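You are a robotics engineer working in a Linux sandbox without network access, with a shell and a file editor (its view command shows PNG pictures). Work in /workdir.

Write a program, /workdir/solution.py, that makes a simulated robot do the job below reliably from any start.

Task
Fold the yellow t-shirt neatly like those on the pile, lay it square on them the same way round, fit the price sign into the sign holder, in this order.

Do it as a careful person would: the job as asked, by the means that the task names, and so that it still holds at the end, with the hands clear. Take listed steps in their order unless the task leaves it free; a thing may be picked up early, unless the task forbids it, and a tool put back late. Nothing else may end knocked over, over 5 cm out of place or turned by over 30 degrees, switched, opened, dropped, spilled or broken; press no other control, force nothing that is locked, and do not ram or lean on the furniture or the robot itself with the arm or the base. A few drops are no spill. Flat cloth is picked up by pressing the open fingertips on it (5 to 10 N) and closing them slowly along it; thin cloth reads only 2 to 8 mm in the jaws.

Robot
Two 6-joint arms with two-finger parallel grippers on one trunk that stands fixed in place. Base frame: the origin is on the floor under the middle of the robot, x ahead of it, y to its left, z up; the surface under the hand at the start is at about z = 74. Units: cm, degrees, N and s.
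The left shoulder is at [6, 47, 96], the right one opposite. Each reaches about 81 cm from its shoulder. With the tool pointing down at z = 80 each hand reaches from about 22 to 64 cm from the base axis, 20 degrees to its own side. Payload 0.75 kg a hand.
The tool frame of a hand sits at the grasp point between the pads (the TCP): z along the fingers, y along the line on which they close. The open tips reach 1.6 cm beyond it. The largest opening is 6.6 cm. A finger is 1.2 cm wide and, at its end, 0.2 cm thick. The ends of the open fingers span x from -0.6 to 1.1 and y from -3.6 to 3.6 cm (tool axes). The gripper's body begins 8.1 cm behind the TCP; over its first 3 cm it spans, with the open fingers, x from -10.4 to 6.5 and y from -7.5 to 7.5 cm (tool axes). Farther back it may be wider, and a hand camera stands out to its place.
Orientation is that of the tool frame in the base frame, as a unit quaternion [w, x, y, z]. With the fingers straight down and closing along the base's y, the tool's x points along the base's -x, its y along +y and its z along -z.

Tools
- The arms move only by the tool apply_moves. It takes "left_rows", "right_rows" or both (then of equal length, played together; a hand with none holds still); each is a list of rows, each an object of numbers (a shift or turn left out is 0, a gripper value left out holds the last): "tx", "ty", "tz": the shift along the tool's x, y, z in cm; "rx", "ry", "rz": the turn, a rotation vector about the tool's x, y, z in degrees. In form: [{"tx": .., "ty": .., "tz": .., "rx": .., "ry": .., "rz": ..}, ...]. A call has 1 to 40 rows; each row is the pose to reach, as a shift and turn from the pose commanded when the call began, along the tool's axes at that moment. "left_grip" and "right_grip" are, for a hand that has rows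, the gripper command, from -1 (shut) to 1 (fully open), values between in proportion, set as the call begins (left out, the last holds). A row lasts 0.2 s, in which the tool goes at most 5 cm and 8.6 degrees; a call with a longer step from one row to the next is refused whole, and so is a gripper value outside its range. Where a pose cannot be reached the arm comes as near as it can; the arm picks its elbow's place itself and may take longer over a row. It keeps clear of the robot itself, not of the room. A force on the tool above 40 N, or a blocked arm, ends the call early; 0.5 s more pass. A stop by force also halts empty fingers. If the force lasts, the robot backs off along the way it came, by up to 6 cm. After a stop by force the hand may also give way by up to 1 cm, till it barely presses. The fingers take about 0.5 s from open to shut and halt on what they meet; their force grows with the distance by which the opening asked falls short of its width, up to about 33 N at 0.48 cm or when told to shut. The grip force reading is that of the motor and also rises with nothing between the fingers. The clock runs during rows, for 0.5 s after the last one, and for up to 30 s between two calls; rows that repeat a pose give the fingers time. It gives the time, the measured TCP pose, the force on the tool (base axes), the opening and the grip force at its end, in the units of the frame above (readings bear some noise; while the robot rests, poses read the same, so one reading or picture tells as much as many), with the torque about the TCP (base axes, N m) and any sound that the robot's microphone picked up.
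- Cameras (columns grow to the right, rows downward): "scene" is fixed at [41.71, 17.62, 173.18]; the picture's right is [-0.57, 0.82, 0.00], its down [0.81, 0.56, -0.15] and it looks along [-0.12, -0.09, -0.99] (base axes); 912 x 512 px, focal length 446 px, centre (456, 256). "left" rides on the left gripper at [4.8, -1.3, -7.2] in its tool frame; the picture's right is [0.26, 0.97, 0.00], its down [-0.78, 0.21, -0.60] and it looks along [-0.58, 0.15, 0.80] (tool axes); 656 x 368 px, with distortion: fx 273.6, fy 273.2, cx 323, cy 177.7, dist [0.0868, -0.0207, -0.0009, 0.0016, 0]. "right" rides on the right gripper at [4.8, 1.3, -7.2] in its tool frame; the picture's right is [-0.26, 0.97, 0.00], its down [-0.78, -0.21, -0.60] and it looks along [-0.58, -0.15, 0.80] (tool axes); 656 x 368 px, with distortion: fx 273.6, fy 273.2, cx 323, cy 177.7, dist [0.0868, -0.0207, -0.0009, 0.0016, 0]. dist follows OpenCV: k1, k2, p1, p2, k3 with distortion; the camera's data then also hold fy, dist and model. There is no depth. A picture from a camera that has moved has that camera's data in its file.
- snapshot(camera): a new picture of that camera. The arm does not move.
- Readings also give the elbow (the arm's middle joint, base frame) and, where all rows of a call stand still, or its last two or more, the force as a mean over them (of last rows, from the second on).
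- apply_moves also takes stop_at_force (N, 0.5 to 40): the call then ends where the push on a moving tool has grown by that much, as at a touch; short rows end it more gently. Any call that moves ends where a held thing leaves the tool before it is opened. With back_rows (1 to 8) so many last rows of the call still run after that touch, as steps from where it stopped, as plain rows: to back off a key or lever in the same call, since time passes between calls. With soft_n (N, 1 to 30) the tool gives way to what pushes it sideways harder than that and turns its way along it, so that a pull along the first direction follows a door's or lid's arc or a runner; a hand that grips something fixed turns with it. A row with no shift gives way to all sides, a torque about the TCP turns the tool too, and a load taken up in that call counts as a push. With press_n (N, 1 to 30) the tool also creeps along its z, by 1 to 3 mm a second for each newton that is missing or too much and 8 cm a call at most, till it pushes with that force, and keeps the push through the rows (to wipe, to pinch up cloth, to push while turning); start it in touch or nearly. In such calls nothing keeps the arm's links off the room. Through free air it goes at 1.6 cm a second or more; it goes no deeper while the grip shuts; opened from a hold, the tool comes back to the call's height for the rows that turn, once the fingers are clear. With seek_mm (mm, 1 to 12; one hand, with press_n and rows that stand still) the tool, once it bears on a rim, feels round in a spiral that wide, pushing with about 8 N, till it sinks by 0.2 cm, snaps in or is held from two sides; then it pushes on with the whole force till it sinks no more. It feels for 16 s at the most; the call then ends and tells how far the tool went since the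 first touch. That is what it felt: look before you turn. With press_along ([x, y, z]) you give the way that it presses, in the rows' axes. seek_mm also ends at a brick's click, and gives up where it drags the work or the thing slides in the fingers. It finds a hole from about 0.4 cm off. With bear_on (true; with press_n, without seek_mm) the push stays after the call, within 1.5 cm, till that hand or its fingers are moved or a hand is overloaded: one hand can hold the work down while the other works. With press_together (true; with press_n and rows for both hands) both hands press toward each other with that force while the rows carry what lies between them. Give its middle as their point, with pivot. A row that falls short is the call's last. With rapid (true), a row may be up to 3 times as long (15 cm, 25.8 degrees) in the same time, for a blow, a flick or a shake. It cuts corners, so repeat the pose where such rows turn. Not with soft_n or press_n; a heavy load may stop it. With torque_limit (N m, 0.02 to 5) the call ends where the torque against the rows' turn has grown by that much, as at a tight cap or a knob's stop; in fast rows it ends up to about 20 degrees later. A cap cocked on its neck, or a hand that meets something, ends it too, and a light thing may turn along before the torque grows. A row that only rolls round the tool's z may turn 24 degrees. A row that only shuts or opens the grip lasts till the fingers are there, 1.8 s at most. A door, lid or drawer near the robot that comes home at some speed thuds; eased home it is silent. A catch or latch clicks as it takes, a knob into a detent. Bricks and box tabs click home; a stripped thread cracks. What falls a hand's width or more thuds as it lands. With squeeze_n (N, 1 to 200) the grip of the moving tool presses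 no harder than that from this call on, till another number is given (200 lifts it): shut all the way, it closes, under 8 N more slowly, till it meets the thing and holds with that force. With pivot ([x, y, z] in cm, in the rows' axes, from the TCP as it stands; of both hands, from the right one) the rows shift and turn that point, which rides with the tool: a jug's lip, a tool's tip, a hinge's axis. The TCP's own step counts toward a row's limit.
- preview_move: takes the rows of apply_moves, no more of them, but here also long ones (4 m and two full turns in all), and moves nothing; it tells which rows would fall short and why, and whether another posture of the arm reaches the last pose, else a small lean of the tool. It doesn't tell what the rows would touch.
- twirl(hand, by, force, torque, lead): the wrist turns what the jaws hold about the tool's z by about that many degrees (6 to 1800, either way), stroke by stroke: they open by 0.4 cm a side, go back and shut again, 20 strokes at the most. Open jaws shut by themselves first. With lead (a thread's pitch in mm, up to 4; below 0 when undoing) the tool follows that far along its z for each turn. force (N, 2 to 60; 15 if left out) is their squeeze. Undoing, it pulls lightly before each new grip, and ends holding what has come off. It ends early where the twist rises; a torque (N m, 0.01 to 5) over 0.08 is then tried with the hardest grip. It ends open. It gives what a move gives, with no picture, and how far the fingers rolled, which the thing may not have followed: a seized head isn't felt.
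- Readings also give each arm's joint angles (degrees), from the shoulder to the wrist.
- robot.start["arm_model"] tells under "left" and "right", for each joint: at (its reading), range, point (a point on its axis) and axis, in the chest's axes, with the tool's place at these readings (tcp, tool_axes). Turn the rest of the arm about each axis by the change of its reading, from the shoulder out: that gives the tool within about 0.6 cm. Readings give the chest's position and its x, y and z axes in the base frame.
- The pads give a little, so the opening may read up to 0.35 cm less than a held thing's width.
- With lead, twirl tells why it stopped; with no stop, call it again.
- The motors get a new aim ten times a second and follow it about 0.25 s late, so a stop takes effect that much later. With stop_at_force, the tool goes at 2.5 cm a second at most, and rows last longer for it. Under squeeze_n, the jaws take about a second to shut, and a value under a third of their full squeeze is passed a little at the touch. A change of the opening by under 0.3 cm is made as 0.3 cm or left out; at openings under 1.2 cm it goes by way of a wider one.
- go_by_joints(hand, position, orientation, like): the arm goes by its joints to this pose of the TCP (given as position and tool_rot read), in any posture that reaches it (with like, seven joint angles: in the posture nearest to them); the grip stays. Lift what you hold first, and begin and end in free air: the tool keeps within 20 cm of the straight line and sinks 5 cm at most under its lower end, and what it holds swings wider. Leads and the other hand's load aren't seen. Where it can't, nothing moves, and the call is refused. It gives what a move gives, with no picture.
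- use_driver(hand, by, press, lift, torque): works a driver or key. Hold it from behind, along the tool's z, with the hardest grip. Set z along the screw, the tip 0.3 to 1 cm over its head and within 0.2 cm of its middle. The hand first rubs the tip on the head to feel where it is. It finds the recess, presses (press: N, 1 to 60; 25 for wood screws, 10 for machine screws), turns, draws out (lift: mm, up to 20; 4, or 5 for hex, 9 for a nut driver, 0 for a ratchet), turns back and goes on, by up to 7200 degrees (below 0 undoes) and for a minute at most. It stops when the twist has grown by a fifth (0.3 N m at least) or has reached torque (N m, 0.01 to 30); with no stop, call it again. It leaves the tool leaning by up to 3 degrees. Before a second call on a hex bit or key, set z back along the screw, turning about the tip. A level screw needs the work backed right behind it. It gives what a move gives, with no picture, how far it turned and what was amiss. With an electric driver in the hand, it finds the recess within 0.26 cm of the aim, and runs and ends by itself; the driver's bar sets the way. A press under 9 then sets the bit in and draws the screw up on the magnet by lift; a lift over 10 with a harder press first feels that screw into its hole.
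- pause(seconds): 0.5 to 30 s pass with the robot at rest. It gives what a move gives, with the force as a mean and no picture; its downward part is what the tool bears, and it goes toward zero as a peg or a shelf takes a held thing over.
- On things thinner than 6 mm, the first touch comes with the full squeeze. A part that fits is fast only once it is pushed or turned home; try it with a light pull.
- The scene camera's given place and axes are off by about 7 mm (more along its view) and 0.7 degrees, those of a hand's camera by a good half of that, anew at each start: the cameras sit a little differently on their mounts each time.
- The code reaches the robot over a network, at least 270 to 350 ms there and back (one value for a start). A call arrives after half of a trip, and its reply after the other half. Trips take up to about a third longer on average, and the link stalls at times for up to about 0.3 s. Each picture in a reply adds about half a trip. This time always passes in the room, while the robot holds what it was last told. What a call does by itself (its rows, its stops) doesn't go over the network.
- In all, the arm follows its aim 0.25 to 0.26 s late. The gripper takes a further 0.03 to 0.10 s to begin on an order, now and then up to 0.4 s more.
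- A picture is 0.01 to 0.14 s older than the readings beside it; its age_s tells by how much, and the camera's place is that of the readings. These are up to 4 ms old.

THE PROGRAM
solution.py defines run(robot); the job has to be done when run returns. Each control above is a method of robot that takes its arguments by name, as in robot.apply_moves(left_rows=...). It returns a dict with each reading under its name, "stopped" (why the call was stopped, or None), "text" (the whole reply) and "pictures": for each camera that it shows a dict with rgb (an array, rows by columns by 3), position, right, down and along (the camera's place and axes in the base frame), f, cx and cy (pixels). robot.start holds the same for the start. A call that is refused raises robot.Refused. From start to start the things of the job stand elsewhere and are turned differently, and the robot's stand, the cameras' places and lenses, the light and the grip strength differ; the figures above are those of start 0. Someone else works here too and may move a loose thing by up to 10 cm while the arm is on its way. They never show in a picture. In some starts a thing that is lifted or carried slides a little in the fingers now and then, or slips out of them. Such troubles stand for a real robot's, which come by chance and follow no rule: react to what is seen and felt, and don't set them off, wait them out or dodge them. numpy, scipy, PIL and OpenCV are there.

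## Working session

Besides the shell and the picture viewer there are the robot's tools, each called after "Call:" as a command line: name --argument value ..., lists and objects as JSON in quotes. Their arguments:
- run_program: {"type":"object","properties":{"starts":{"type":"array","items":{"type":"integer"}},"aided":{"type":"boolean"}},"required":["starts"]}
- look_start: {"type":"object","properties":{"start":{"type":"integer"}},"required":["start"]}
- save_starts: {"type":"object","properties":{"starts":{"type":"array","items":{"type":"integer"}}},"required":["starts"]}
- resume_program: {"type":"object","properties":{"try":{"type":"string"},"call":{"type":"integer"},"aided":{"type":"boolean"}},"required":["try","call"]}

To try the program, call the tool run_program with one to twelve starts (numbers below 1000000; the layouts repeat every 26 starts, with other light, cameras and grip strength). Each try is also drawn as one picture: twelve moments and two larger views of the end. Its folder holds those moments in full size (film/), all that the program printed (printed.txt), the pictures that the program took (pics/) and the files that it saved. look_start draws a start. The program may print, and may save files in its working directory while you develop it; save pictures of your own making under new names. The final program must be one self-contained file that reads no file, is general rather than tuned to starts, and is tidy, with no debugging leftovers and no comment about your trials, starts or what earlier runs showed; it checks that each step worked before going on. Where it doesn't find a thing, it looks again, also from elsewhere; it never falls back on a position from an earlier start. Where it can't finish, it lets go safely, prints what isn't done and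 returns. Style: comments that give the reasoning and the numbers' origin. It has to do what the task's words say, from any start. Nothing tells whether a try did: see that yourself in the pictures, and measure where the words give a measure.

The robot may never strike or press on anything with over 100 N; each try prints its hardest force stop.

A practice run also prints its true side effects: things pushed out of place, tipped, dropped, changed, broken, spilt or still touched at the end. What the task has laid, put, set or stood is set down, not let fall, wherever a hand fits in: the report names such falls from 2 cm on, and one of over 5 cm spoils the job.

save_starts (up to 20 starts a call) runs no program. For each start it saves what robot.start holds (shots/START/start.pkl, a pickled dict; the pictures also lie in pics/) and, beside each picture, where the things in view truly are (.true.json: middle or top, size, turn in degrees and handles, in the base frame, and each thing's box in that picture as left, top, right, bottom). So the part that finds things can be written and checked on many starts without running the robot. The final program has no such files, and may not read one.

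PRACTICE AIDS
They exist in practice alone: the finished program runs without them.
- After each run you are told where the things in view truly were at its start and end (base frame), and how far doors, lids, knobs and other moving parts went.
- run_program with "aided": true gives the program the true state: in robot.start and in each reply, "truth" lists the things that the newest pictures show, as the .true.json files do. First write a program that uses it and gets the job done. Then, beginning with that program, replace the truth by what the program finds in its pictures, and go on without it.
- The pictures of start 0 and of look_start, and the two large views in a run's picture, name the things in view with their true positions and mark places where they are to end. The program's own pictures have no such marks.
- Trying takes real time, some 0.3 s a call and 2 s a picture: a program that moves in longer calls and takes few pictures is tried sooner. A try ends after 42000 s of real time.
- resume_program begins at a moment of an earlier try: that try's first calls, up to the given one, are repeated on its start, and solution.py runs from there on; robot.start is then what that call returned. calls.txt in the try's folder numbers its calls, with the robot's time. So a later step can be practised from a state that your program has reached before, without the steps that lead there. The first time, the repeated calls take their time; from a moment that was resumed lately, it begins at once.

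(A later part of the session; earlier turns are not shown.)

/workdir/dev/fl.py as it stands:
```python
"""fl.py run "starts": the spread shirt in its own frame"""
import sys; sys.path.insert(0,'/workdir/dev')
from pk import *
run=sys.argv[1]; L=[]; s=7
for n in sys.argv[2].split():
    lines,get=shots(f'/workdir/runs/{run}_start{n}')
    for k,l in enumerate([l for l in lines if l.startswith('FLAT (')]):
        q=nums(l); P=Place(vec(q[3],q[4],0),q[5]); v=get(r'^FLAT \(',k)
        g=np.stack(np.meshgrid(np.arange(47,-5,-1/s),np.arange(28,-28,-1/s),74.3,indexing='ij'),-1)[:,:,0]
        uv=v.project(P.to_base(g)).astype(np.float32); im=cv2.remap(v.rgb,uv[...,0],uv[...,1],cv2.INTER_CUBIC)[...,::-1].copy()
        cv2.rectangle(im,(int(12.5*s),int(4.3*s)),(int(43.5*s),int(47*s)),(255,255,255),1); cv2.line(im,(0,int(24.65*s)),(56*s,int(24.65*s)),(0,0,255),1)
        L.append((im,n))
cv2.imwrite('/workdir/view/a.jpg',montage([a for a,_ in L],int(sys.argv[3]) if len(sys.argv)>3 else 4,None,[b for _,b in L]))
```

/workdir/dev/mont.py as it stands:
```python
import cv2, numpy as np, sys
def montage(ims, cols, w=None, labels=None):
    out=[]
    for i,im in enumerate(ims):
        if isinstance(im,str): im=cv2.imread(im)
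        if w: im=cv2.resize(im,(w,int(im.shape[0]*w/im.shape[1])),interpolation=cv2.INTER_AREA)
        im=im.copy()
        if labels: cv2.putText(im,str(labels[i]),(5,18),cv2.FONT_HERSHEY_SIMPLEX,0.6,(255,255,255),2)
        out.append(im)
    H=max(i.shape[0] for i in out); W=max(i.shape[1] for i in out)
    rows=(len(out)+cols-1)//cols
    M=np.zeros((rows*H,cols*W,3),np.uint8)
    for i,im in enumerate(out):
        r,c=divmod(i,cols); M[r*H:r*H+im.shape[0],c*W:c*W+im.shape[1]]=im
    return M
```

Call:
run_program --starts '[53,55,60,68,54,70,79,81,86,94,80,91]' --aided true

```text
start 53: the program ran to its end; ended at 301 s after 157 calls; force stops 0; side effects: none; picture: runs/036_start53/film.png
truly, at the start (base frame, cm): yellow t-shirt middle [54.6, 22.5, 77.2], its own corners (two of the hem, then the upper outer ends) [[46.5, 24.6, 74.2], [53.6, 23.4, 74.2], [54.7, 11.1, 74.1], [52.4, 31.6, 74.1]], the middle of its top edge [60.6, 17.1, 74.5], 19% lying open; price sign middle [40.5, -13.0, 76.5], turned -100.0 degrees; sign holder top [38.5, -4.0, 74.6], turned -90.0 degrees; folded yellow t-shirt middle [57.2, -1.8, 77.1], turned -76.0 degrees; folded yellow t-shirt middle [57.1, -0.9, 75.0], turned -78.0 degrees; lacquer tin middle [46.0, -31.0, 77.1], turned 0.0 degrees; lacquer tin middle [47.0, -41.0, 77.1], turned 0.0 degrees
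truly, at the end (base frame, cm): yellow t-shirt middle [52.2, -2.5, 77.8], its own corners (two of the hem, then the upper outer ends) [[61.3, 10.1, 75.1], [67.0, -12.5, 74.6], [50.3, -21.0, 74.5], [53.9, 15.4, 74.7]], the middle of its top edge [52.6, -6.2, 78.7], 47% lying open; price sign middle [38.4, -4.1, 77.1], turned -90.0 degrees; sign holder top [38.5, -4.0, 74.6], turned -90.0 degrees; lacquer tin middle [45.5, -51.0, 77.1], turned 0.0 degrees; striped napkin middle [50.9, 66.3, 76.5], its own corners [[43.0, 67.8, 74.1], [47.0, 60.0, 74.2], [46.5, 57.3, 74.1], [61.0, 70.6, 75.0]], 19% lying open; lacquer tin middle [47.0, -41.0, 77.1], turned 0.0 degrees
Not done: folding the t-shirt onto the pile; the shirt does not lie neatly doubled.

start 55: the program ran to its end; ended at 360 s after 190 calls; force stops 0; side effects: none; picture: runs/036_start55/film.png
truly, at the start (base frame, cm): yellow t-shirt middle [61.9, 24.0, 77.2], its own corners (two of the hem, then the upper outer ends) [[53.6, 24.7, 74.2], [60.8, 24.7, 74.2], [63.8, 12.8, 74.1], [58.3, 32.6, 74.1]], the middle of its top edge [68.7, 19.6, 74.5], 19% lying open; price sign middle [35.1, -24.3, 76.5], turned -67.0 degrees; sign holder top [38.5, -14.0, 74.6], turned -90.0 degrees; folded yellow t-shirt middle [55.4, -16.3, 77.1], turned -72.0 degrees; folded yellow t-shirt middle [55.2, -15.6, 75.0], turned -75.0 degrees; lacquer tin middle [46.0, -41.0, 77.1], turned 0.0 degrees
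truly, at the end (base frame, cm): yellow t-shirt middle [54.6, -11.0, 77.6], its own corners (two of the hem, then the upper outer ends) [[60.1, 6.5, 74.4], [67.3, -15.5, 74.2], [46.5, -27.0, 77.1], [53.0, 5.8, 75.0]], the middle of its top edge [62.0, -15.9, 79.3], 48% lying open; price sign middle [38.4, -14.1, 77.1], turned -90.0 degrees; lacquer tin middle [45.5, -61.0, 77.1], turned 0.0 degrees; lacquer tin middle [47.0, -51.0, 77.1], turned 0.0 degrees; striped napkin middle [50.9, 56.3, 76.5], its own corners [[43.0, 57.8, 74.1], [47.0, 50.0, 74.2], [46.5, 47.2, 74.1], [61.0, 60.6, 75.0]], 19% lying open; lacquer tin middle [46.0, -41.0, 77.1], turned 0.0 degrees
Not done: folding the t-shirt onto the pile; the fingers get no hold of the cloth.

start 60: the program ran to its end; ended at 423 s after 228 calls; force stops 0; side effects: none; picture: runs/036_start60/film.png
truly, at the start (base frame, cm): yellow t-shirt middle [55.2, 25.8, 77.2], its own corners (two of the hem, then the upper outer ends) [[47.1, 23.6, 74.2], [53.9, 26.1, 74.2], [60.9, 15.9, 74.1], [48.8, 32.7, 74.1]], the middle of its top edge [63.1, 24.0, 74.5], 19% lying open; price sign middle [31.2, -22.5, 76.5], turned -103.0 degrees; sign holder top [33.5, -14.0, 74.6], turned -90.0 degrees; folded yellow t-shirt middle [50.3, -16.3, 77.1], turned -74.0 degrees; folded yellow t-shirt middle [50.1, -15.5, 75.0], turned -77.0 degrees; striped napkin middle [45.9, 56.3, 76.5], its own corners [[38.0, 57.8, 74.1], [42.0, 50.0, 74.2], [41.5, 47.3, 74.1], [56.0, 60.6, 75.0]], 19% lying open; cinnamon tin middle [65.0, 45.0, 76.3], turned -90.0 degrees
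truly, at the end (base frame, cm): yellow t-shirt middle [47.5, -16.5, 79.2], its own corners (two of the hem, then the upper outer ends) [[58.6, -13.6, 78.3], [58.9, -18.4, 78.6], [51.4, -14.0, 78.6], [43.8, -18.6, 78.7]], the middle of its top edge [57.0, -13.3, 79.2], 29% lying open; price sign middle [33.5, -14.1, 77.1], turned -90.0 degrees; sign holder top [33.5, -14.0, 74.6], turned -90.0 degrees; lacquer tin middle [40.5, -61.0, 77.1], turned 0.0 degrees; lacquer tin middle [42.0, -51.0, 77.1], turned 0.0 degrees; striped napkin middle [45.9, 56.3, 76.5], its own corners [[38.0, 57.8, 74.1], [42.0, 50.0, 74.2], [41.5, 47.3, 74.1], [56.0, 60.6, 75.0]], 19% lying open; lacquer tin middle [41.0, -41.0, 77.1], turned 0.0 degrees
Not done: folding the t-shirt onto the pile; the shirt does not lie neatly folded and square on the pile.

start 68: the program ran to its end; ended at 29 s after 17 calls; force stops 0; side effects: none; picture: runs/036_start68/film.png
truly, at the start (base frame, cm): yellow t-shirt middle [57.1, 33.7, 77.2], its own corners (two of the hem, then the upper outer ends) [[49.6, 30.0, 74.2], [55.8, 33.7, 74.2], [64.6, 25.2, 74.1], [49.5, 39.1, 74.1]], the middle of its top edge [65.2, 33.5, 74.5], 19% lying open; price sign middle [32.4, -7.5, 76.5], turned -120.0 degrees; sign holder top [33.5, 1.0, 74.6], turned -90.0 degrees; folded yellow t-shirt middle [56.0, -2.8, 77.1], turned -91.0 degrees; folded yellow t-shirt middle [55.9, -2.7, 75.0], turned -94.0 degrees; lacquer tin middle [41.0, -26.0, 77.1], turned 0.0 degrees; lacquer tin middle [42.0, -36.0, 77.1], turned 0.0 degrees
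truly, at the end (base frame, cm): yellow t-shirt middle [57.1, 33.7, 77.2], its own corners (two of the hem, then the upper outer ends) [[49.6, 30.0, 74.2], [55.8, 33.7, 74.2], [64.6, 25.2, 74.1], [49.5, 39.1, 74.1]], the middle of its top edge [65.2, 33.5, 74.5], 19% lying open; price sign middle [32.4, -7.5, 76.5], turned -120.0 degrees; sign holder top [33.5, 1.0, 74.6], turned -90.0 degrees; lacquer tin middle [40.5, -46.0, 77.1], turned 0.0 degrees; striped napkin middle [45.9, 71.3, 76.5], its own corners [[38.1, 72.8, 74.1], [42.1, 65.0, 74.2], [41.5, 62.2, 74.1], [56.1, 75.6, 75.0]], 19% lying open; lacquer tin middle [42.0, -36.0, 77.1], turned 0.0 degrees
Not done: any part of the job; row 12 steps farther than a row can; nothing moved.
EXC IndexError('list index out of range')

start 54: the program ran to its end; ended at 401 s after 219 calls; force stops 0; side effects: none; picture: runs/036_start54/film.png
truly, at the start (base frame, cm): yellow t-shirt middle [53.9, 14.6, 77.2], its own corners (two of the hem, then the upper outer ends) [[45.9, 12.1, 74.2], [52.5, 14.8, 74.2], [60.0, 5.0, 74.1], [47.2, 21.2, 74.1]], the middle of its top edge [61.9, 13.2, 74.5], 19% lying open; price sign middle [37.7, -30.6, 76.5], turned -76.0 degrees; sign holder top [33.5, -19.0, 74.6], turned -90.0 degrees; folded yellow t-shirt middle [55.7, -19.7, 77.1], turned -88.0 degrees; folded yellow t-shirt middle [55.5, -19.3, 75.0], turned -91.0 degrees; lacquer tin middle [41.0, -46.0, 77.1], turned 0.0 degrees; lacquer tin middle [42.0, -56.0, 77.1], turned 0.0 degrees
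truly, at the end (base frame, cm): yellow t-shirt middle [54.1, -17.0, 79.3], its own corners (two of the hem, then the upper outer ends) [[64.8, -16.1, 78.3], [65.4, -18.6, 78.4], [57.6, -15.3, 78.9], [52.4, -19.6, 78.3]], the middle of its top edge [61.9, -13.0, 79.2], 28% lying open; price sign middle [33.4, -19.1, 77.1], turned -90.0 degrees; sign holder top [33.5, -19.0, 74.6], turned -90.0 degrees; lacquer tin middle [40.5, -66.0, 77.1], turned 0.0 degrees; lacquer tin middle [42.0, -56.0, 77.1], turned 0.0 degrees; lacquer tin middle [41.0, -46.0, 77.1], turned 0.0 degrees; striped napkin middle [45.9, 51.3, 76.5], its own corners [[38.0, 52.8, 74.1], [42.0, 45.0, 74.2], [41.5, 42.3, 74.1], [56.0, 55.6, 75.0]], 19% lying open
Not done: folding the t-shirt onto the pile; the shirt does not lie neatly folded and square on the pile.

start 70: the program ran to its end; ended at 476 s after 255 calls; force stops 0; side effects: none; picture: runs/036_start70/film.png
truly, at the start (base frame, cm): yellow t-shirt middle [56.0, 39.6, 77.2], its own corners (two of the hem, then the upper outer ends) [[47.8, 38.0, 74.2], [54.7, 40.0, 74.2], [61.0, 29.4, 74.1], [50.0, 46.9, 74.1]], the middle of its top edge [63.8, 37.4, 74.5], 19% lying open; price sign middle [50.3, -12.2, 76.5], turned -67.0 degrees; sign holder top [43.5, 1.0, 74.6], turned -90.0 degrees; lacquer tin middle [51.0, -26.0, 77.1], turned 0.0 degrees; lacquer tin middle [52.0, -36.0, 77.1], turned 0.0 degrees; folded yellow t-shirt middle [65.9, 6.9, 77.1], turned -109.0 degrees; folded yellow t-shirt middle [65.7, 7.5, 75.0], turned -112.0 degrees
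truly, at the end (base frame, cm): yellow t-shirt middle [67.2, 6.2, 79.7], its own corners (two of the hem, then the upper outer ends) [[78.4, 2.2, 77.5], [75.2, 2.6, 78.7], [66.6, 9.3, 80.5], [67.0, 7.1, 78.3]], the middle of its top edge [76.2, 4.3, 79.6], 26% lying open; price sign middle [43.4, 0.9, 77.1], turned -90.0 degrees; sign holder top [43.5, 1.0, 74.6], turned -90.0 degrees; lacquer tin middle [50.5, -46.0, 77.1], turned 0.0 degrees; striped napkin middle [55.9, 71.3, 76.5], its own corners [[48.0, 72.8, 74.1], [52.0, 65.0, 74.2], [51.5, 62.3, 74.1], [66.0, 75.6, 75.0]], 19% lying open
Done: the t-shirt lies folded on the pile, and the price sign is in its holder.

start 79: the program ran to its end; ended at 384 s after 203 calls; force stops 1, the hardest at 40 N; side effects: none; picture: runs/036_start79/film.png
truly, at the start (base frame, cm): yellow t-shirt middle [54.6, 22.5, 77.2], its own corners (two of the hem, then the upper outer ends) [[46.5, 24.6, 74.2], [53.6, 23.4, 74.2], [54.7, 11.1, 74.1], [52.4, 31.6, 74.1]], the middle of its top edge [60.6, 17.1, 74.5], 19% lying open; price sign middle [40.5, -13.0, 76.5], turned -100.0 degrees; sign holder top [38.5, -4.0, 74.6], turned -90.0 degrees; folded yellow t-shirt middle [57.2, -1.8, 77.1], turned -76.0 degrees; folded yellow t-shirt middle [57.1, -0.9, 75.0], turned -78.0 degrees; lacquer tin middle [46.0, -31.0, 77.1], turned 0.0 degrees; lacquer tin middle [47.0, -41.0, 77.1], turned 0.0 degrees
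truly, at the end (base frame, cm): yellow t-shirt middle [54.6, -5.0, 79.9], its own corners (two of the hem, then the upper outer ends) [[65.4, 0.3, 78.3], [62.2, -5.7, 78.3], [51.0, -3.8, 80.4], [55.1, -8.6, 78.2]], the middle of its top edge [63.5, -2.6, 81.0], 25% lying open; price sign middle [38.4, -4.1, 77.1], turned -90.0 degrees; sign holder top [38.5, -4.0, 74.6], turned -90.0 degrees; lacquer tin middle [45.5, -51.0, 77.1], turned 0.0 degrees; striped napkin middle [50.9, 66.3, 76.5], its own corners [[43.0, 67.8, 74.1], [47.0, 60.0, 74.2], [46.5, 57.3, 74.1], [61.0, 70.6, 75.0]], 19% lying open; lacquer tin middle [47.0, -41.0, 77.1], turned 0.0 degrees
Done: the t-shirt lies folded on the pile, and the price sign is in its holder.

start 81: the program ran to its end; ended at 355 s after 190 calls; force stops 0; side effects: none; picture: runs/036_start81/film.png
truly, at the start (base frame, cm): yellow t-shirt middle [61.9, 24.0, 77.2], its own corners (two of the hem, then the upper outer ends) [[53.6, 24.7, 74.2], [60.8, 24.7, 74.2], [63.8, 12.7, 74.1], [58.3, 32.6, 74.1]], the middle of its top edge [68.7, 19.6, 74.5], 19% lying open; price sign middle [35.1, -24.3, 76.5], turned -67.0 degrees; sign holder top [38.5, -14.0, 74.6], turned -90.0 degrees; folded yellow t-shirt middle [55.4, -16.3, 77.1], turned -72.0 degrees; folded yellow t-shirt middle [55.2, -15.6, 75.0], turned -75.0 degrees; lacquer tin middle [46.0, -41.0, 77.1], turned 0.0 degrees; lacquer tin middle [47.0, -51.0, 77.1], turned 0.0 degrees
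truly, at the end (base frame, cm): yellow t-shirt middle [53.3, -16.0, 79.8], its own corners (two of the hem, then the upper outer ends) [[63.0, -15.3, 78.3], [63.7, -17.5, 79.0], [55.7, -13.5, 79.4], [51.3, -16.7, 78.8]], the middle of its top edge [62.5, -13.4, 79.4], 27% lying open; price sign middle [38.4, -14.1, 77.1], turned -90.0 degrees; sign holder top [38.5, -14.0, 74.6], turned -90.0 degrees; lacquer tin middle [45.5, -61.0, 77.1], turned 0.0 degrees; lacquer tin middle [47.0, -51.0, 77.1], turned 0.0 degrees; striped napkin middle [50.9, 56.3, 76.5], its own corners [[43.1, 57.8, 74.1], [47.0, 50.0, 74.2], [46.5, 47.2, 74.1], [61.1, 60.6, 75.0]], 19% lying open; lacquer tin middle [46.0, -41.0, 77.1], turned 0.0 degrees
Not done: folding the t-shirt onto the pile; the shirt does not lie neatly folded and square on the pile.

start 86: the program ran to its end; ended at 437 s after 234 calls; force stops 0; side effects: none; picture: runs/036_start86/film.png
truly, at the start (base frame, cm): yellow t-shirt middle [55.2, 25.8, 77.2], its own corners (two of the hem, then the upper outer ends) [[47.1, 23.6, 74.2], [53.9, 26.0, 74.2], [60.9, 15.9, 74.1], [48.8, 32.6, 74.1]], the middle of its top edge [63.1, 24.0, 74.5], 19% lying open; price sign middle [31.2, -22.5, 76.5], turned -103.0 degrees; sign holder top [33.5, -14.0, 74.6], turned -90.0 degrees; folded yellow t-shirt middle [50.3, -16.3, 77.1], turned -74.0 degrees; folded yellow t-shirt middle [50.1, -15.5, 75.0], turned -77.0 degrees; lacquer tin middle [41.0, -41.0, 77.1], turned 0.0 degrees; lacquer tin middle [42.0, -51.0, 77.1], turned 0.0 degrees; ink tin middle [75.0, -25.5, 77.1], turned -90.0 degrees
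truly, at the end (base frame, cm): yellow t-shirt middle [51.4, -18.0, 79.8], its own corners (two of the hem, then the upper outer ends) [[61.7, -16.3, 78.3], [60.3, -22.9, 79.0], [55.2, -15.3, 79.2], [47.5, -18.2, 79.6]], the middle of its top edge [60.6, -14.4, 79.3], 26% lying open; price sign middle [33.5, -14.2, 77.1], turned -90.0 degrees; sign holder top [33.5, -14.0, 74.6], turned -90.0 degrees; lacquer tin middle [40.5, -61.0, 77.1], turned 0.0 degrees; lacquer tin middle [42.0, -51.0, 77.1], turned 0.0 degrees; striped napkin middle [45.9, 56.3, 76.5], its own corners [[38.1, 57.8, 74.1], [42.0, 50.0, 74.2], [41.5, 47.2, 74.1], [56.1, 60.6, 75.0]], 19% lying open; lacquer tin middle [41.0, -41.0, 77.1], turned 0.0 degrees
Done: the t-shirt lies folded on the pile, and the price sign is in its holder.

start 94: the program ran to its end; ended at 356 s after 182 calls; force stops 0; side effects: none; picture: runs/036_start94/film.png
truly, at the start (base frame, cm): yellow t-shirt middle [57.1, 33.7, 77.2], its own corners (two of the hem, then the upper outer ends) [[49.6, 30.0, 74.2], [55.8, 33.7, 74.2], [64.6, 25.2, 74.1], [49.5, 39.1, 74.1]], the middle of its top edge [65.2, 33.5, 74.5], 19% lying open; price sign middle [32.4, -7.5, 76.5], turned -120.0 degrees; sign holder top [33.5, 1.0, 74.6], turned -90.0 degrees; folded yellow t-shirt middle [56.0, -2.8, 77.1], turned -91.0 degrees; folded yellow t-shirt middle [55.9, -2.7, 75.0], turned -94.0 degrees; lacquer tin middle [41.0, -26.0, 77.1], turned 0.0 degrees; lacquer tin middle [42.0, -36.0, 77.1], turned 0.0 degrees
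truly, at the end (base frame, cm): yellow t-shirt middle [53.8, -5.8, 79.4], its own corners (two of the hem, then the upper outer ends) [[63.4, -3.0, 78.3], [65.0, -10.4, 78.3], [57.1, -1.9, 79.2], [54.7, -8.8, 78.2]], the middle of its top edge [64.3, -6.0, 78.9], 27% lying open; price sign middle [33.5, 0.9, 77.1], turned -91.0 degrees; lacquer tin middle [40.5, -46.0, 77.1], turned 0.0 degrees; striped napkin middle [45.9, 71.3, 76.5], its own corners [[38.1, 72.8, 74.1], [42.1, 65.0, 74.2], [41.5, 62.2, 74.1], [56.1, 75.6, 75.0]], 19% lying open; lacquer tin middle [42.0, -36.0, 77.1], turned 0.0 degrees
Done: the t-shirt lies folded on the pile, and the price sign is in its holder.

start 80: the program ran to its end; ended at 363 s after 195 calls; force stops 0; side effects: none; picture: runs/036_start80/film.png
truly, at the start (base frame, cm): yellow t-shirt middle [53.9, 14.6, 77.2], its own corners (two of the hem, then the upper outer ends) [[45.9, 12.1, 74.2], [52.5, 14.8, 74.2], [60.0, 5.0, 74.1], [47.2, 21.2, 74.1]], the middle of its top edge [61.9, 13.2, 74.5], 19% lying open; price sign middle [37.7, -30.6, 76.5], turned -76.0 degrees; sign holder top [33.5, -19.0, 74.6], turned -90.0 degrees; folded yellow t-shirt middle [55.6, -19.7, 77.1], turned -88.0 degrees; folded yellow t-shirt middle [55.5, -19.4, 75.0], turned -91.0 degrees; lacquer tin middle [41.0, -46.0, 77.1], turned 0.0 degrees; lacquer tin middle [42.0, -56.0, 77.1], turned 0.0 degrees
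truly, at the end (base frame, cm): yellow t-shirt middle [56.8, -16.5, 79.6], its own corners (two of the hem, then the upper outer ends) [[65.8, -13.4, 78.3], [67.6, -18.7, 78.3], [59.6, -13.4, 79.1], [56.1, -19.5, 78.8]], the middle of its top edge [67.4, -13.9, 79.1], 26% lying open; price sign middle [33.4, -19.2, 77.1], turned -90.0 degrees; sign holder top [33.5, -19.0, 74.6], turned -90.0 degrees; lacquer tin middle [40.5, -66.0, 77.1], turned 0.0 degrees; lacquer tin middle [42.0, -56.0, 77.1], turned 0.0 degrees; lacquer tin middle [41.0, -46.0, 77.1], turned 0.0 degrees
Done: the t-shirt lies folded on the pile, and the price sign is in its holder.

start 91: the program ran to its end; ended at 405 s after 226 calls; force stops 0; side effects: none; picture: runs/036_start91/film.png
truly, at the start (base frame, cm): yellow t-shirt middle [61.2, 29.7, 77.2], its own corners (two of the hem, then the upper outer ends) [[52.9, 30.2, 74.2], [60.0, 30.4, 74.2], [63.5, 18.5, 74.1], [57.3, 38.2, 74.1]], the middle of its top edge [68.2, 25.5, 74.5], 19% lying open; price sign middle [45.5, -14.4, 76.5], turned -102.0 degrees; sign holder top [38.5, -4.0, 74.6], turned -90.0 degrees; striped napkin middle [50.9, 66.3, 76.5], its own corners [[43.1, 67.8, 74.1], [47.1, 60.0, 74.2], [46.5, 57.2, 74.1], [61.1, 70.6, 75.0]], 19% lying open; cinnamon tin middle [70.0, 55.0, 76.3], turned -90.0 degrees; lacquer tin middle [46.0, -31.0, 77.1], turned 0.0 degrees; chocolate pack middle [70.0, 60.5, 76.5], turned 0.0 degrees; folded yellow t-shirt middle [59.2, 3.4, 77.1], turned -117.0 degrees; folded yellow t-shirt middle [59.0, 4.3, 75.0], turned -119.0 degrees
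truly, at the end (base frame, cm): yellow t-shirt middle [58.5, -0.1, 79.9], its own corners (two of the hem, then the upper outer ends) [[66.5, -5.0, 78.3], [66.4, -7.8, 78.5], [59.6, 3.1, 80.4], [60.1, -0.4, 79.0]], the middle of its top edge [67.5, -4.1, 79.6], 23% lying open; price sign middle [38.4, -4.2, 77.1], turned -90.0 degrees; sign holder top [38.5, -4.0, 74.6], turned -90.0 degrees; lacquer tin middle [45.5, -51.0, 77.1], turned 0.0 degrees; striped napkin middle [50.9, 66.3, 76.5], its own corners [[43.1, 67.8, 74.1], [47.1, 60.0, 74.2], [46.5, 57.2, 74.1], [61.1, 70.6, 75.0]], 19% lying open; lacquer tin middle [47.0, -41.0, 77.1], turned 0.0 degrees
Done: the t-shirt lies folded on the pile, and the price sign is in its holder.
```

```bash
cd /workdir; cp -r src /tmp/src_036; python3 dev/sp.py 036; for s in 53 55 60 54 70 79 81 86 94 80 91; do echo "== $s $(grep -E '^(MODE|SEAMS|HEM|PACKET|TROUBLE|HELD AT)' runs/036_start$s/log.txt | cut -c1-110 | tr '\n' ';')"; grep -E "^(DOUBLED \(|   REL)" runs/036_start$s/log.txt | head -3 | cut -c1-140; done; tail -22 runs/036_start68/log.txt | cut -c1-250 | head -12
```

```text
036 53 n 3 o 0.24 0.22 ey -0.9 1.2 1.9 span 22 h80 | lag -0.6 -5,15,-29 -7,-13,-26 -1,-22,1 0,23,-2 1,1,-6 | skew -0 25.37 0.28 0.38
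036 54 n 3 o 0.19 0.19 ey -0.4 0.7 0.4 span 23 h89 | lag -0.3 -3,20,-27 -1,-8,-28 0,-22,-1 -1,24,-9 0,3,-11 | skew 10  0.38 0.16
036 55 n 3 o 0.25 0.25 ey -0.3 0.8 1.3 span 22 h81 | lag -0.1 -3,16,-28 -6,-12,-26 -1,-22,1 0,21,-2 1,0,-8 | skew 12 25.12 0.25 0.32
036 60 n 3 o 0.37 0.27 ey -1.0 0.8 1.7 span 21 h83 | lag -0.5 -4,19,-27 -3,-9,-27 -1,-21,-1 -1,22,-1 1,4,-9 | skew -10 24.78 0.3 0.27
036 70 n 4 o 0.3 0.26 ey 0.1 0.8 1.0 span 28 h73 | lag -0.3 -2,10,-34 -2,-19,-29 -1,-22,1 1,22,-2 1,-1,-9 | skew 6 25.12 0.4 0.2
036 79 n 3 o 0.26 0.22 ey -0.1 1.1 1.5 span 22 h83 | lag 0.2 -1,14,-30 -3,-15,-26 -1,-23,1 1,23,-1 0,2,-5 | skew -4 25.71 0.29 0.29
036 80 n 3 o 0.35 0.2 ey -0.3 0.0 1.1 span 21 h80 | lag -0.6 1,18,-30 0,-11,-32 0,-22,-1 2,22,1 4,1,-11 | skew -4 25.86 0.23 0.31
036 81 n 3 o 0.32 0.2 ey -0.2 0.4 0.7 span 22 h84 | lag 0.1 1,16,-29 -2,-13,-29 -1,-22,1 1,23,0 3,1,-8 | skew -6 25.85 0.28 0.24
036 86 n 3 o 0.32 0.29 ey -0.3 0.3 0.9 span 22 h82 | lag -0.1 1,17,-30 0,-12,-30 -1,-22,0 1,22,1 5,1,-10 | skew -2 26.03 0.36 0.29
036 91 n 4 o 0.31 0.37 ey -0.2 1.1 1.7 span 24 h75 | lag 0.3 -2,10,-32 -2,-19,-26 0,-22,0 0,20,-1 2,-2,-10 | skew -0 25.71 0.25 0.34
036 94 n 3 o 0.17 0.24 ey -0.1 0.4 1.8 span 23 h86 | lag -0.3 3,16,-31 2,-14,-31 0,-22,-1 2,21,-1 2,0,-12 | skew -1 25.39 0.34 0.27
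== 53 MODE 0;SEAMS {'left': np.float64(13.8), 'right': np.float64(12.3)};TROUBLE the shirt does not lie neatly doubled;
DOUBLED (45.0 -2.5 h6.1) (41.0 -1.8 h6.1) [-3.9   1.16] -9.06 1.0 0.41716555
DOUBLED (45.0 -2.5 h6.1) (41.4 -0.4 h6.1) [-3.3   2.52] 1.87 1.0 0.39959797
   REL [6.4, 14.1, 9.6, -9.0, -7.9, -15.6, -0.4, 20.2, -4.0, -1.2] [-10.6, -16.0, 10.0, -10.1, 8.1, 15.8, -11.1, 17.5] 83.0
== 55 MODE 0;SEAMS {'left': np.float64(13.8), 'right': np.float64(13.8)};SEAMS {'left': np.float64(13.8), 'right': np.float64(13.8)};TROUBLE the fingers get no hold of the cloth;
DOUBLED (43.2 -6.8 h8.7) (41.8 -5.9 h8.7) [-1.26  1.12] -10.77 1.0 0.3445185
   REL [7.6, 20.7, 11.6, -2.1, -10.7, -10.5, 0.5, 21.0, 6.3, -1.7] [-8.5, -14.6, 16.0, -1.0, 8.3, 21.9, -11.3, 13.2] 82.7
== 60 MODE 0;SEAMS {'left': np.float64(12.3), 'right': np.float64(13.8)};HELD AT [ 4.19 -7.81 78.65] [20.03 -7.76 79.21];HEM 26.06 9.38 0.43 [-2.28 -0.38  6.88];PACKET [-2.79  0.51] 9.88 0.5639501 1.44;PACKET [-4.09  1.5 ] 15.06 0.50124454 3.01;TROUBLE the shirt does not lie neatly folded and square on the pile;
DOUBLED (37.7 -9.7 h5.5) (35.4 -9.1 h5.5) [-2.27  0.86] 7.16 1.0 0.70526636
   REL [8.9, 2.7, 8.9, -2.1, 1.7, 3.0, -6.2, -1.0, 7.4, 3.2] [-10.5, -7.6, 10.2, -5.2, 9.8, 9.4, -13.0, 9.0] 82.8
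   REL [8.9, 2.7, 8.8, -2.1, 1.7, 3.0, -6.2, -1.0, 7.3, 3.1] [-10.6, -8.5, 10.3, -5.9, 9.8, 9.3, -13.2, 9.1] 81.7
== 54 MODE 0;SEAMS {'left': np.float64(13.8), 'right': np.float64(13.8)};SEAMS {'left': np.float64(13.8), 'right': np.float64(13.8)};HELD AT [ 4.77 -7.9  79.54] [20.1  -7.88 79.19];HEM 31.25 9.19 0.38 [-2.2  -0.27  6.54];PACKET [-3.92  0.67] 10.19 0.6929289 1.85;PACKET [-3.95  1.22] 15.34 0.73473024 1.82;TROUBLE the shirt does not lie neatly folded and square on the pile;
DOUBLED (44.4 -5.5 h1.0) (41.7 -4.3 h1.0) [-2.72  1.29] -3.75 1.0 0.49857602
   REL [8.5, 0.6, 8.9, -1.9, 1.4, 1.9, -4.2, -1.9, 5.8, 4.0] [-9.1, -6.3, 10.8, -6.0, 10.2, 8.8, -13.2, 9.0] 81.8
   REL [8.5, 0.6, 8.9, -1.9, 1.4, 2.0, -4.2, -1.9, 5.8, 3.9] [-9.1, -8.2, 11.5, -6.1, 10.2, 8.7, -13.4, 8.9] 81.5
== 70 MODE 0;SEAMS {'left': np.float64(13.8), 'right': np.float64(12.3)};HELD AT [ 3.99 -7.88 78.76] [19.59 -7.17 79.  ];HEM 58.44 13.19 0.43 [-2.09 -0.18  6.  ];PACKET [-0.94 -1.27] -3.65 0.7361289 1.87;
DOUBLED (48.0 -0.9 h-11.0) (45.8 -1.9 h-11.0) [-1.92 -1.46] -8.79 1.0 0.69808847
   REL [12.4, -1.1, 9.1, -1.5, -0.7, 2.5, 0.1, 0.7, 9.5, 0.5] [-9.4, -6.5, 12.8, -5.4, 12.1, 9.5, -10.7, 3.8] 82.3
   REL [12.4, -1.1, 9.1, -1.6, -0.8, 2.7, 0.1, 0.7, 9.7, 0.4] [-8.4, -8.7, 13.4, -4.3, 12.1, 9.5, -10.8, 4.0] 82.5
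== 79 MODE 1;SEAMS {'left': np.float64(13.8), 'right': np.float64(13.8)};HELD AT [ 6.56 -7.83 78.41] [19.94 -7.57 78.87];HEM 29.12 5.81 0.4 [-1.95 -0.82  6.29];PACKET [-0.82  1.13] -3.28 0.66794884 0.4;
DOUBLED (44.1 -2.6 h7.1) (40.6 -2.0 h7.1) [-3.37  1.06] 2.67 1.0 0.7037559
   REL [10.3, 3.6, 6.4, -2.1, -4.6, 1.2, -1.0, -4.0, 7.9, 0.5] [-9.9, -8.3, 10.0, -7.3, 9.4, 8.1, -10.2, 7.3] 83.4
   REL [10.3, 3.6, 6.4, -2.0, -4.5, 1.3, -1.0, -4.0, 8.0, 0.9] [-10.0, -8.4, 10.3, -7.5, 9.6, 8.3, -10.2, 7.5] 82.7
== 81 MODE 1;SEAMS {'left': np.float64(13.8), 'right': np.float64(13.8)};HELD AT [ 5.03 -7.87 79.39] [19.93 -7.69 78.87];HEM 25.94 6.75 0.38 [-2.11 -0.43  6.68];PACKET [-2.56 -0.32] 2.15 0.66677535 0.82;PACKET [-3.15 -0.44] 2.01 0.7200409 1.66;TROUBLE the shirt does not lie neatly folded and square on the pile;
DOUBLED (42.2 -6.8 h7.7) (39.1 -5.5 h7.7) [-2.81  1.73] 6.27 1.0 0.706236
   REL [8.0, -1.0, 8.4, -3.5, 1.1, 1.9, -3.8, -0.5, 8.0, 0.7] [-9.7, -7.4, 10.4, -6.6, 9.6, 7.7, -12.8, 7.1] 82.8
   REL [8.0, -1.0, 8.3, -3.2, 1.0, 2.0, -3.8, -0.5, 7.8, 1.0] [-9.7, -7.7, 10.7, -8.0, 9.6, 7.7, -12.8, 7.3] 82.1
== 86 MODE 1;SEAMS {'left': np.float64(13.8), 'right': np.float64(13.8)};HELD AT [ 2.58 -7.91 78.82] [20.1  -7.76 79.37];HEM 21.44 4.38 0.32 [-2.26 -0.57  6.61];HEM 21.44 10.81 0.83 [-2.13 -0.27  8.28];PACKET [-0.54 -0.21] -0.11 0.35130548 1.31;
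DOUBLED (38.8 -8.7 h8.7) (37.9 -7.0 h8.7) [-0.65  1.77] 5.31 1.0 0.63027436
   REL [9.4, -1.2, 6.5, -7.1, 3.2, 1.1, -4.9, -0.2, 8.6, 0.8] [-9.2, -8.5, 10.4, -5.3, 10.3, 6.7, -9.3, 8.9] 83.3
   REL [9.4, -1.1, 6.8, -7.3, 3.2, 1.2, -4.9, -0.1, 8.6, 1.0] [-8.9, -9.3, 10.0, -8.8, 10.3, 6.7, -9.3, 9.0] 82.8
== 94 MODE 1;SEAMS {'left': np.float64(12.3), 'right': np.float64(13.8)};HELD AT [ 2.23 -8.32 79.55] [19.82 -7.63 79.18];HEM 19.69 7.62 0.41 [-2.13 -0.49  6.72];PACKET [-0.85 -0.74] 3.73 0.69555134 1.06;
DOUBLED (43.8 -2.3 h-0.1) (43.3 -0.4 h-0.1) [-0.52  1.83] 1.94 1.0 0.62712383
   REL [8.4, 2.6, 9.9, -4.8, 2.1, 3.7, -0.3, -3.2, 9.3, -0.4] [-10.4, -7.1, 9.0, -7.8, 9.0, 8.4, -12.4, 7.5] 82.8
   REL [8.4, 2.6, 10.0, -4.8, 2.1, 3.7, -0.3, -3.2, 9.3, -0.4] [-10.7, -7.5, 9.2, -9.0, 9.0, 8.4, -12.3, 7.6] 81.7
== 80 MODE 1;SEAMS {'left': np.float64(13.8), 'right': np.float64(13.8)};HELD AT [ 3.5  -7.83 79.58] [19.96 -7.8  79.21];HEM 14.94 5.56 0.39 [-2.34 -0.45  6.48];PACKET [-0.4  -0.74] -1.95 0.7026552 0.69;
DOUBLED (44.8 -6.6 h0.3) (43.5 -5.2 h0.3) [-1.29  1.39] 1.02 1.0 0.66839457
   REL [9.0, 0.6, 9.5, -4.9, 2.8, 2.0, -1.9, -3.2, 10.3, -0.4] [-9.9, -6.8, 10.7, -6.1, 11.1, 7.2, -10.2, 8.2] 82.2
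   REL [9.0, 0.6, 9.5, -4.9, 2.8, 2.1, -1.9, -3.1, 10.4, -0.2] [-9.1, -7.6, 9.7, -8.4, 11.1, 7.6, -10.2, 8.4] 82.1
== 91 MODE 1;SEAMS {'left': np.float64(13.8), 'right': np.float64(13.8)};HELD AT [ 3.45 -7.75 79.31] [19.71 -7.35 79.11];HEM 31.06 8.94 0.4 [-2.18  0.19  6.28];PACKET [ 0.74 -2.03] -8.56 0.38574612 0.55;
DOUBLED (45.8 0.6 h-12.3) (44.3 0.5 h-12.3) [-1.52 -0.45] -4.1 1.0 0.6962323
   REL [9.1, -2.7, 9.8, -5.1, -0.5, 2.0, 1.5, -1.0, 9.4, -2.1] [-10.3, -7.7, 9.9, -8.0, 10.5, 6.3, -9.4, 4.7] 83.5
   REL [9.1, -2.7, 10.1, -5.3, -0.4, 2.1, 1.5, -1.0, 9.8, -1.5] [-9.2, -8.7, 10.0, -8.6, 10.5, 6.8, -9.4, 5.2] 83.2
  snap 5 scene ('own', [[49.6, 30.0, 74.2], [55.8, 33.7, 74.2], [64.6, 25.2, 74.1], [49.5, 39.1, 74.1]], [65.2, 33.5, 74.5], 84.4) ([56.0, -2.8], -1.0) ([55.9, -2.7], -4.0)
[6 calibrate t=12.9 w=11] l [ 32.2  22.2 103.4] e[ 0.1  0.2 -0.5] F[ 2 -3 -1] o0.0 g26.0 q[150   0 -17   0] | r [ 32.2   1.8 101.8] e[ 0.2 -0.2 -2.2] F[2 4 0] o0.0 g25.8 q[96  1 25 -1] 
  snap 7 scene ('own', [[49.6, 30.0, 74.2], [55.8, 33.7, 74.2], [64.6, 25.2, 74.1], [49.5, 39.1, 74.1]], [65.2, 33.5, 74.5], 84.4) ([56.0, -2.8], -1.0) ([55.9, -2.7], -4.0)
[8 calibrate t=15.6 w=13] l [32.1 20.7 93.8] e[ 0.1  0.2 -0.2] F[ 1 -1  3] o0.0 g25.1 q[158   0 -71   0] | r [31.8  0.6 93.9] e[-0.2  0.1 -0.1] F[1 1 1] o0.0 g25.2 q[122   0 -51   0] 
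  snap 9 scene ('own', [[49.6, 30.0, 74.2], [55.8, 33.7, 74.2], [64.6, 25.2, 74.1], [49.5, 39.1, 74.1]], [65.2, 33.5, 74.5], 84.4) ([56.0, -2.8], -1.0) ([55.9, -2.7], -4.0)
[10 calibrate t=17.9 w=15] l [43.8 20.3 93.3] e[-0.2 -0.2 -0.7] F[-3  2  2] o0.0 g26.2 q[140   0 -61   0] | r [43.6  0.4 93.3] e[-0.4 -0.  -0.7] F[-2 -3  1] o0.0 g25.8 q[107   0 -43   0] 
  snap 11 scene ('own', [[49.6, 30.0, 74.2], [55.8, 33.7, 74.2], [64.6, 25.2, 74.1], [49.5, 39.1, 74.1]], [65.2, 33.5, 74.5], 84.4) ([56.0, -2.8], -1.0) ([55.9, -2.7], -4.0)
CAL 8 [-0.05  0.29 -0.17] [ 0.43  0.22 -0.  ] [-0.09  0.37  0.    0.03] [ 1.13 -3.79  0.01 -0.1 ]
[12 park t=19.6 w=17] l [43.8 20.3 94. ] e[-0.2 -0.1 -2. ] F[ 0  0 -2] o0.0 g25.3 q[139   0 -57   0] | r [43.6  0.4 93.1] e[-0.4 -0.1 -3. ] F[ 1  1 -2] o0.0 g26.0 q[107   0 -41   0] 
[13 park t=23.6 w=20] l [ 32.3  62.  108.7] e[ 0.3  0.1 -1.3] F[ 1  1 -2] o0.0 g25.9 q[95  0 96  0] 
TROUBLE row 12 steps farther than a row can; nothing moved
[14 park t=25.2 w=21] r [43.7  0.4 93.3] e[-0.3 -0.1 -2.7] F[ 2  1 -2] o0.0 g26.2 q[107   0 -41   0] 
```

```bash
cd /workdir && python3 dev/pk.py 036 "60 54 70 79 81 86 94 80 91" "^STATE laid" 11 5; cp view/a.jpg view/b.jpg; python3 dev/fl.py 036 "53 55 60 54 70 79 81 86 94 80 91"
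```

```text
(no output)
```

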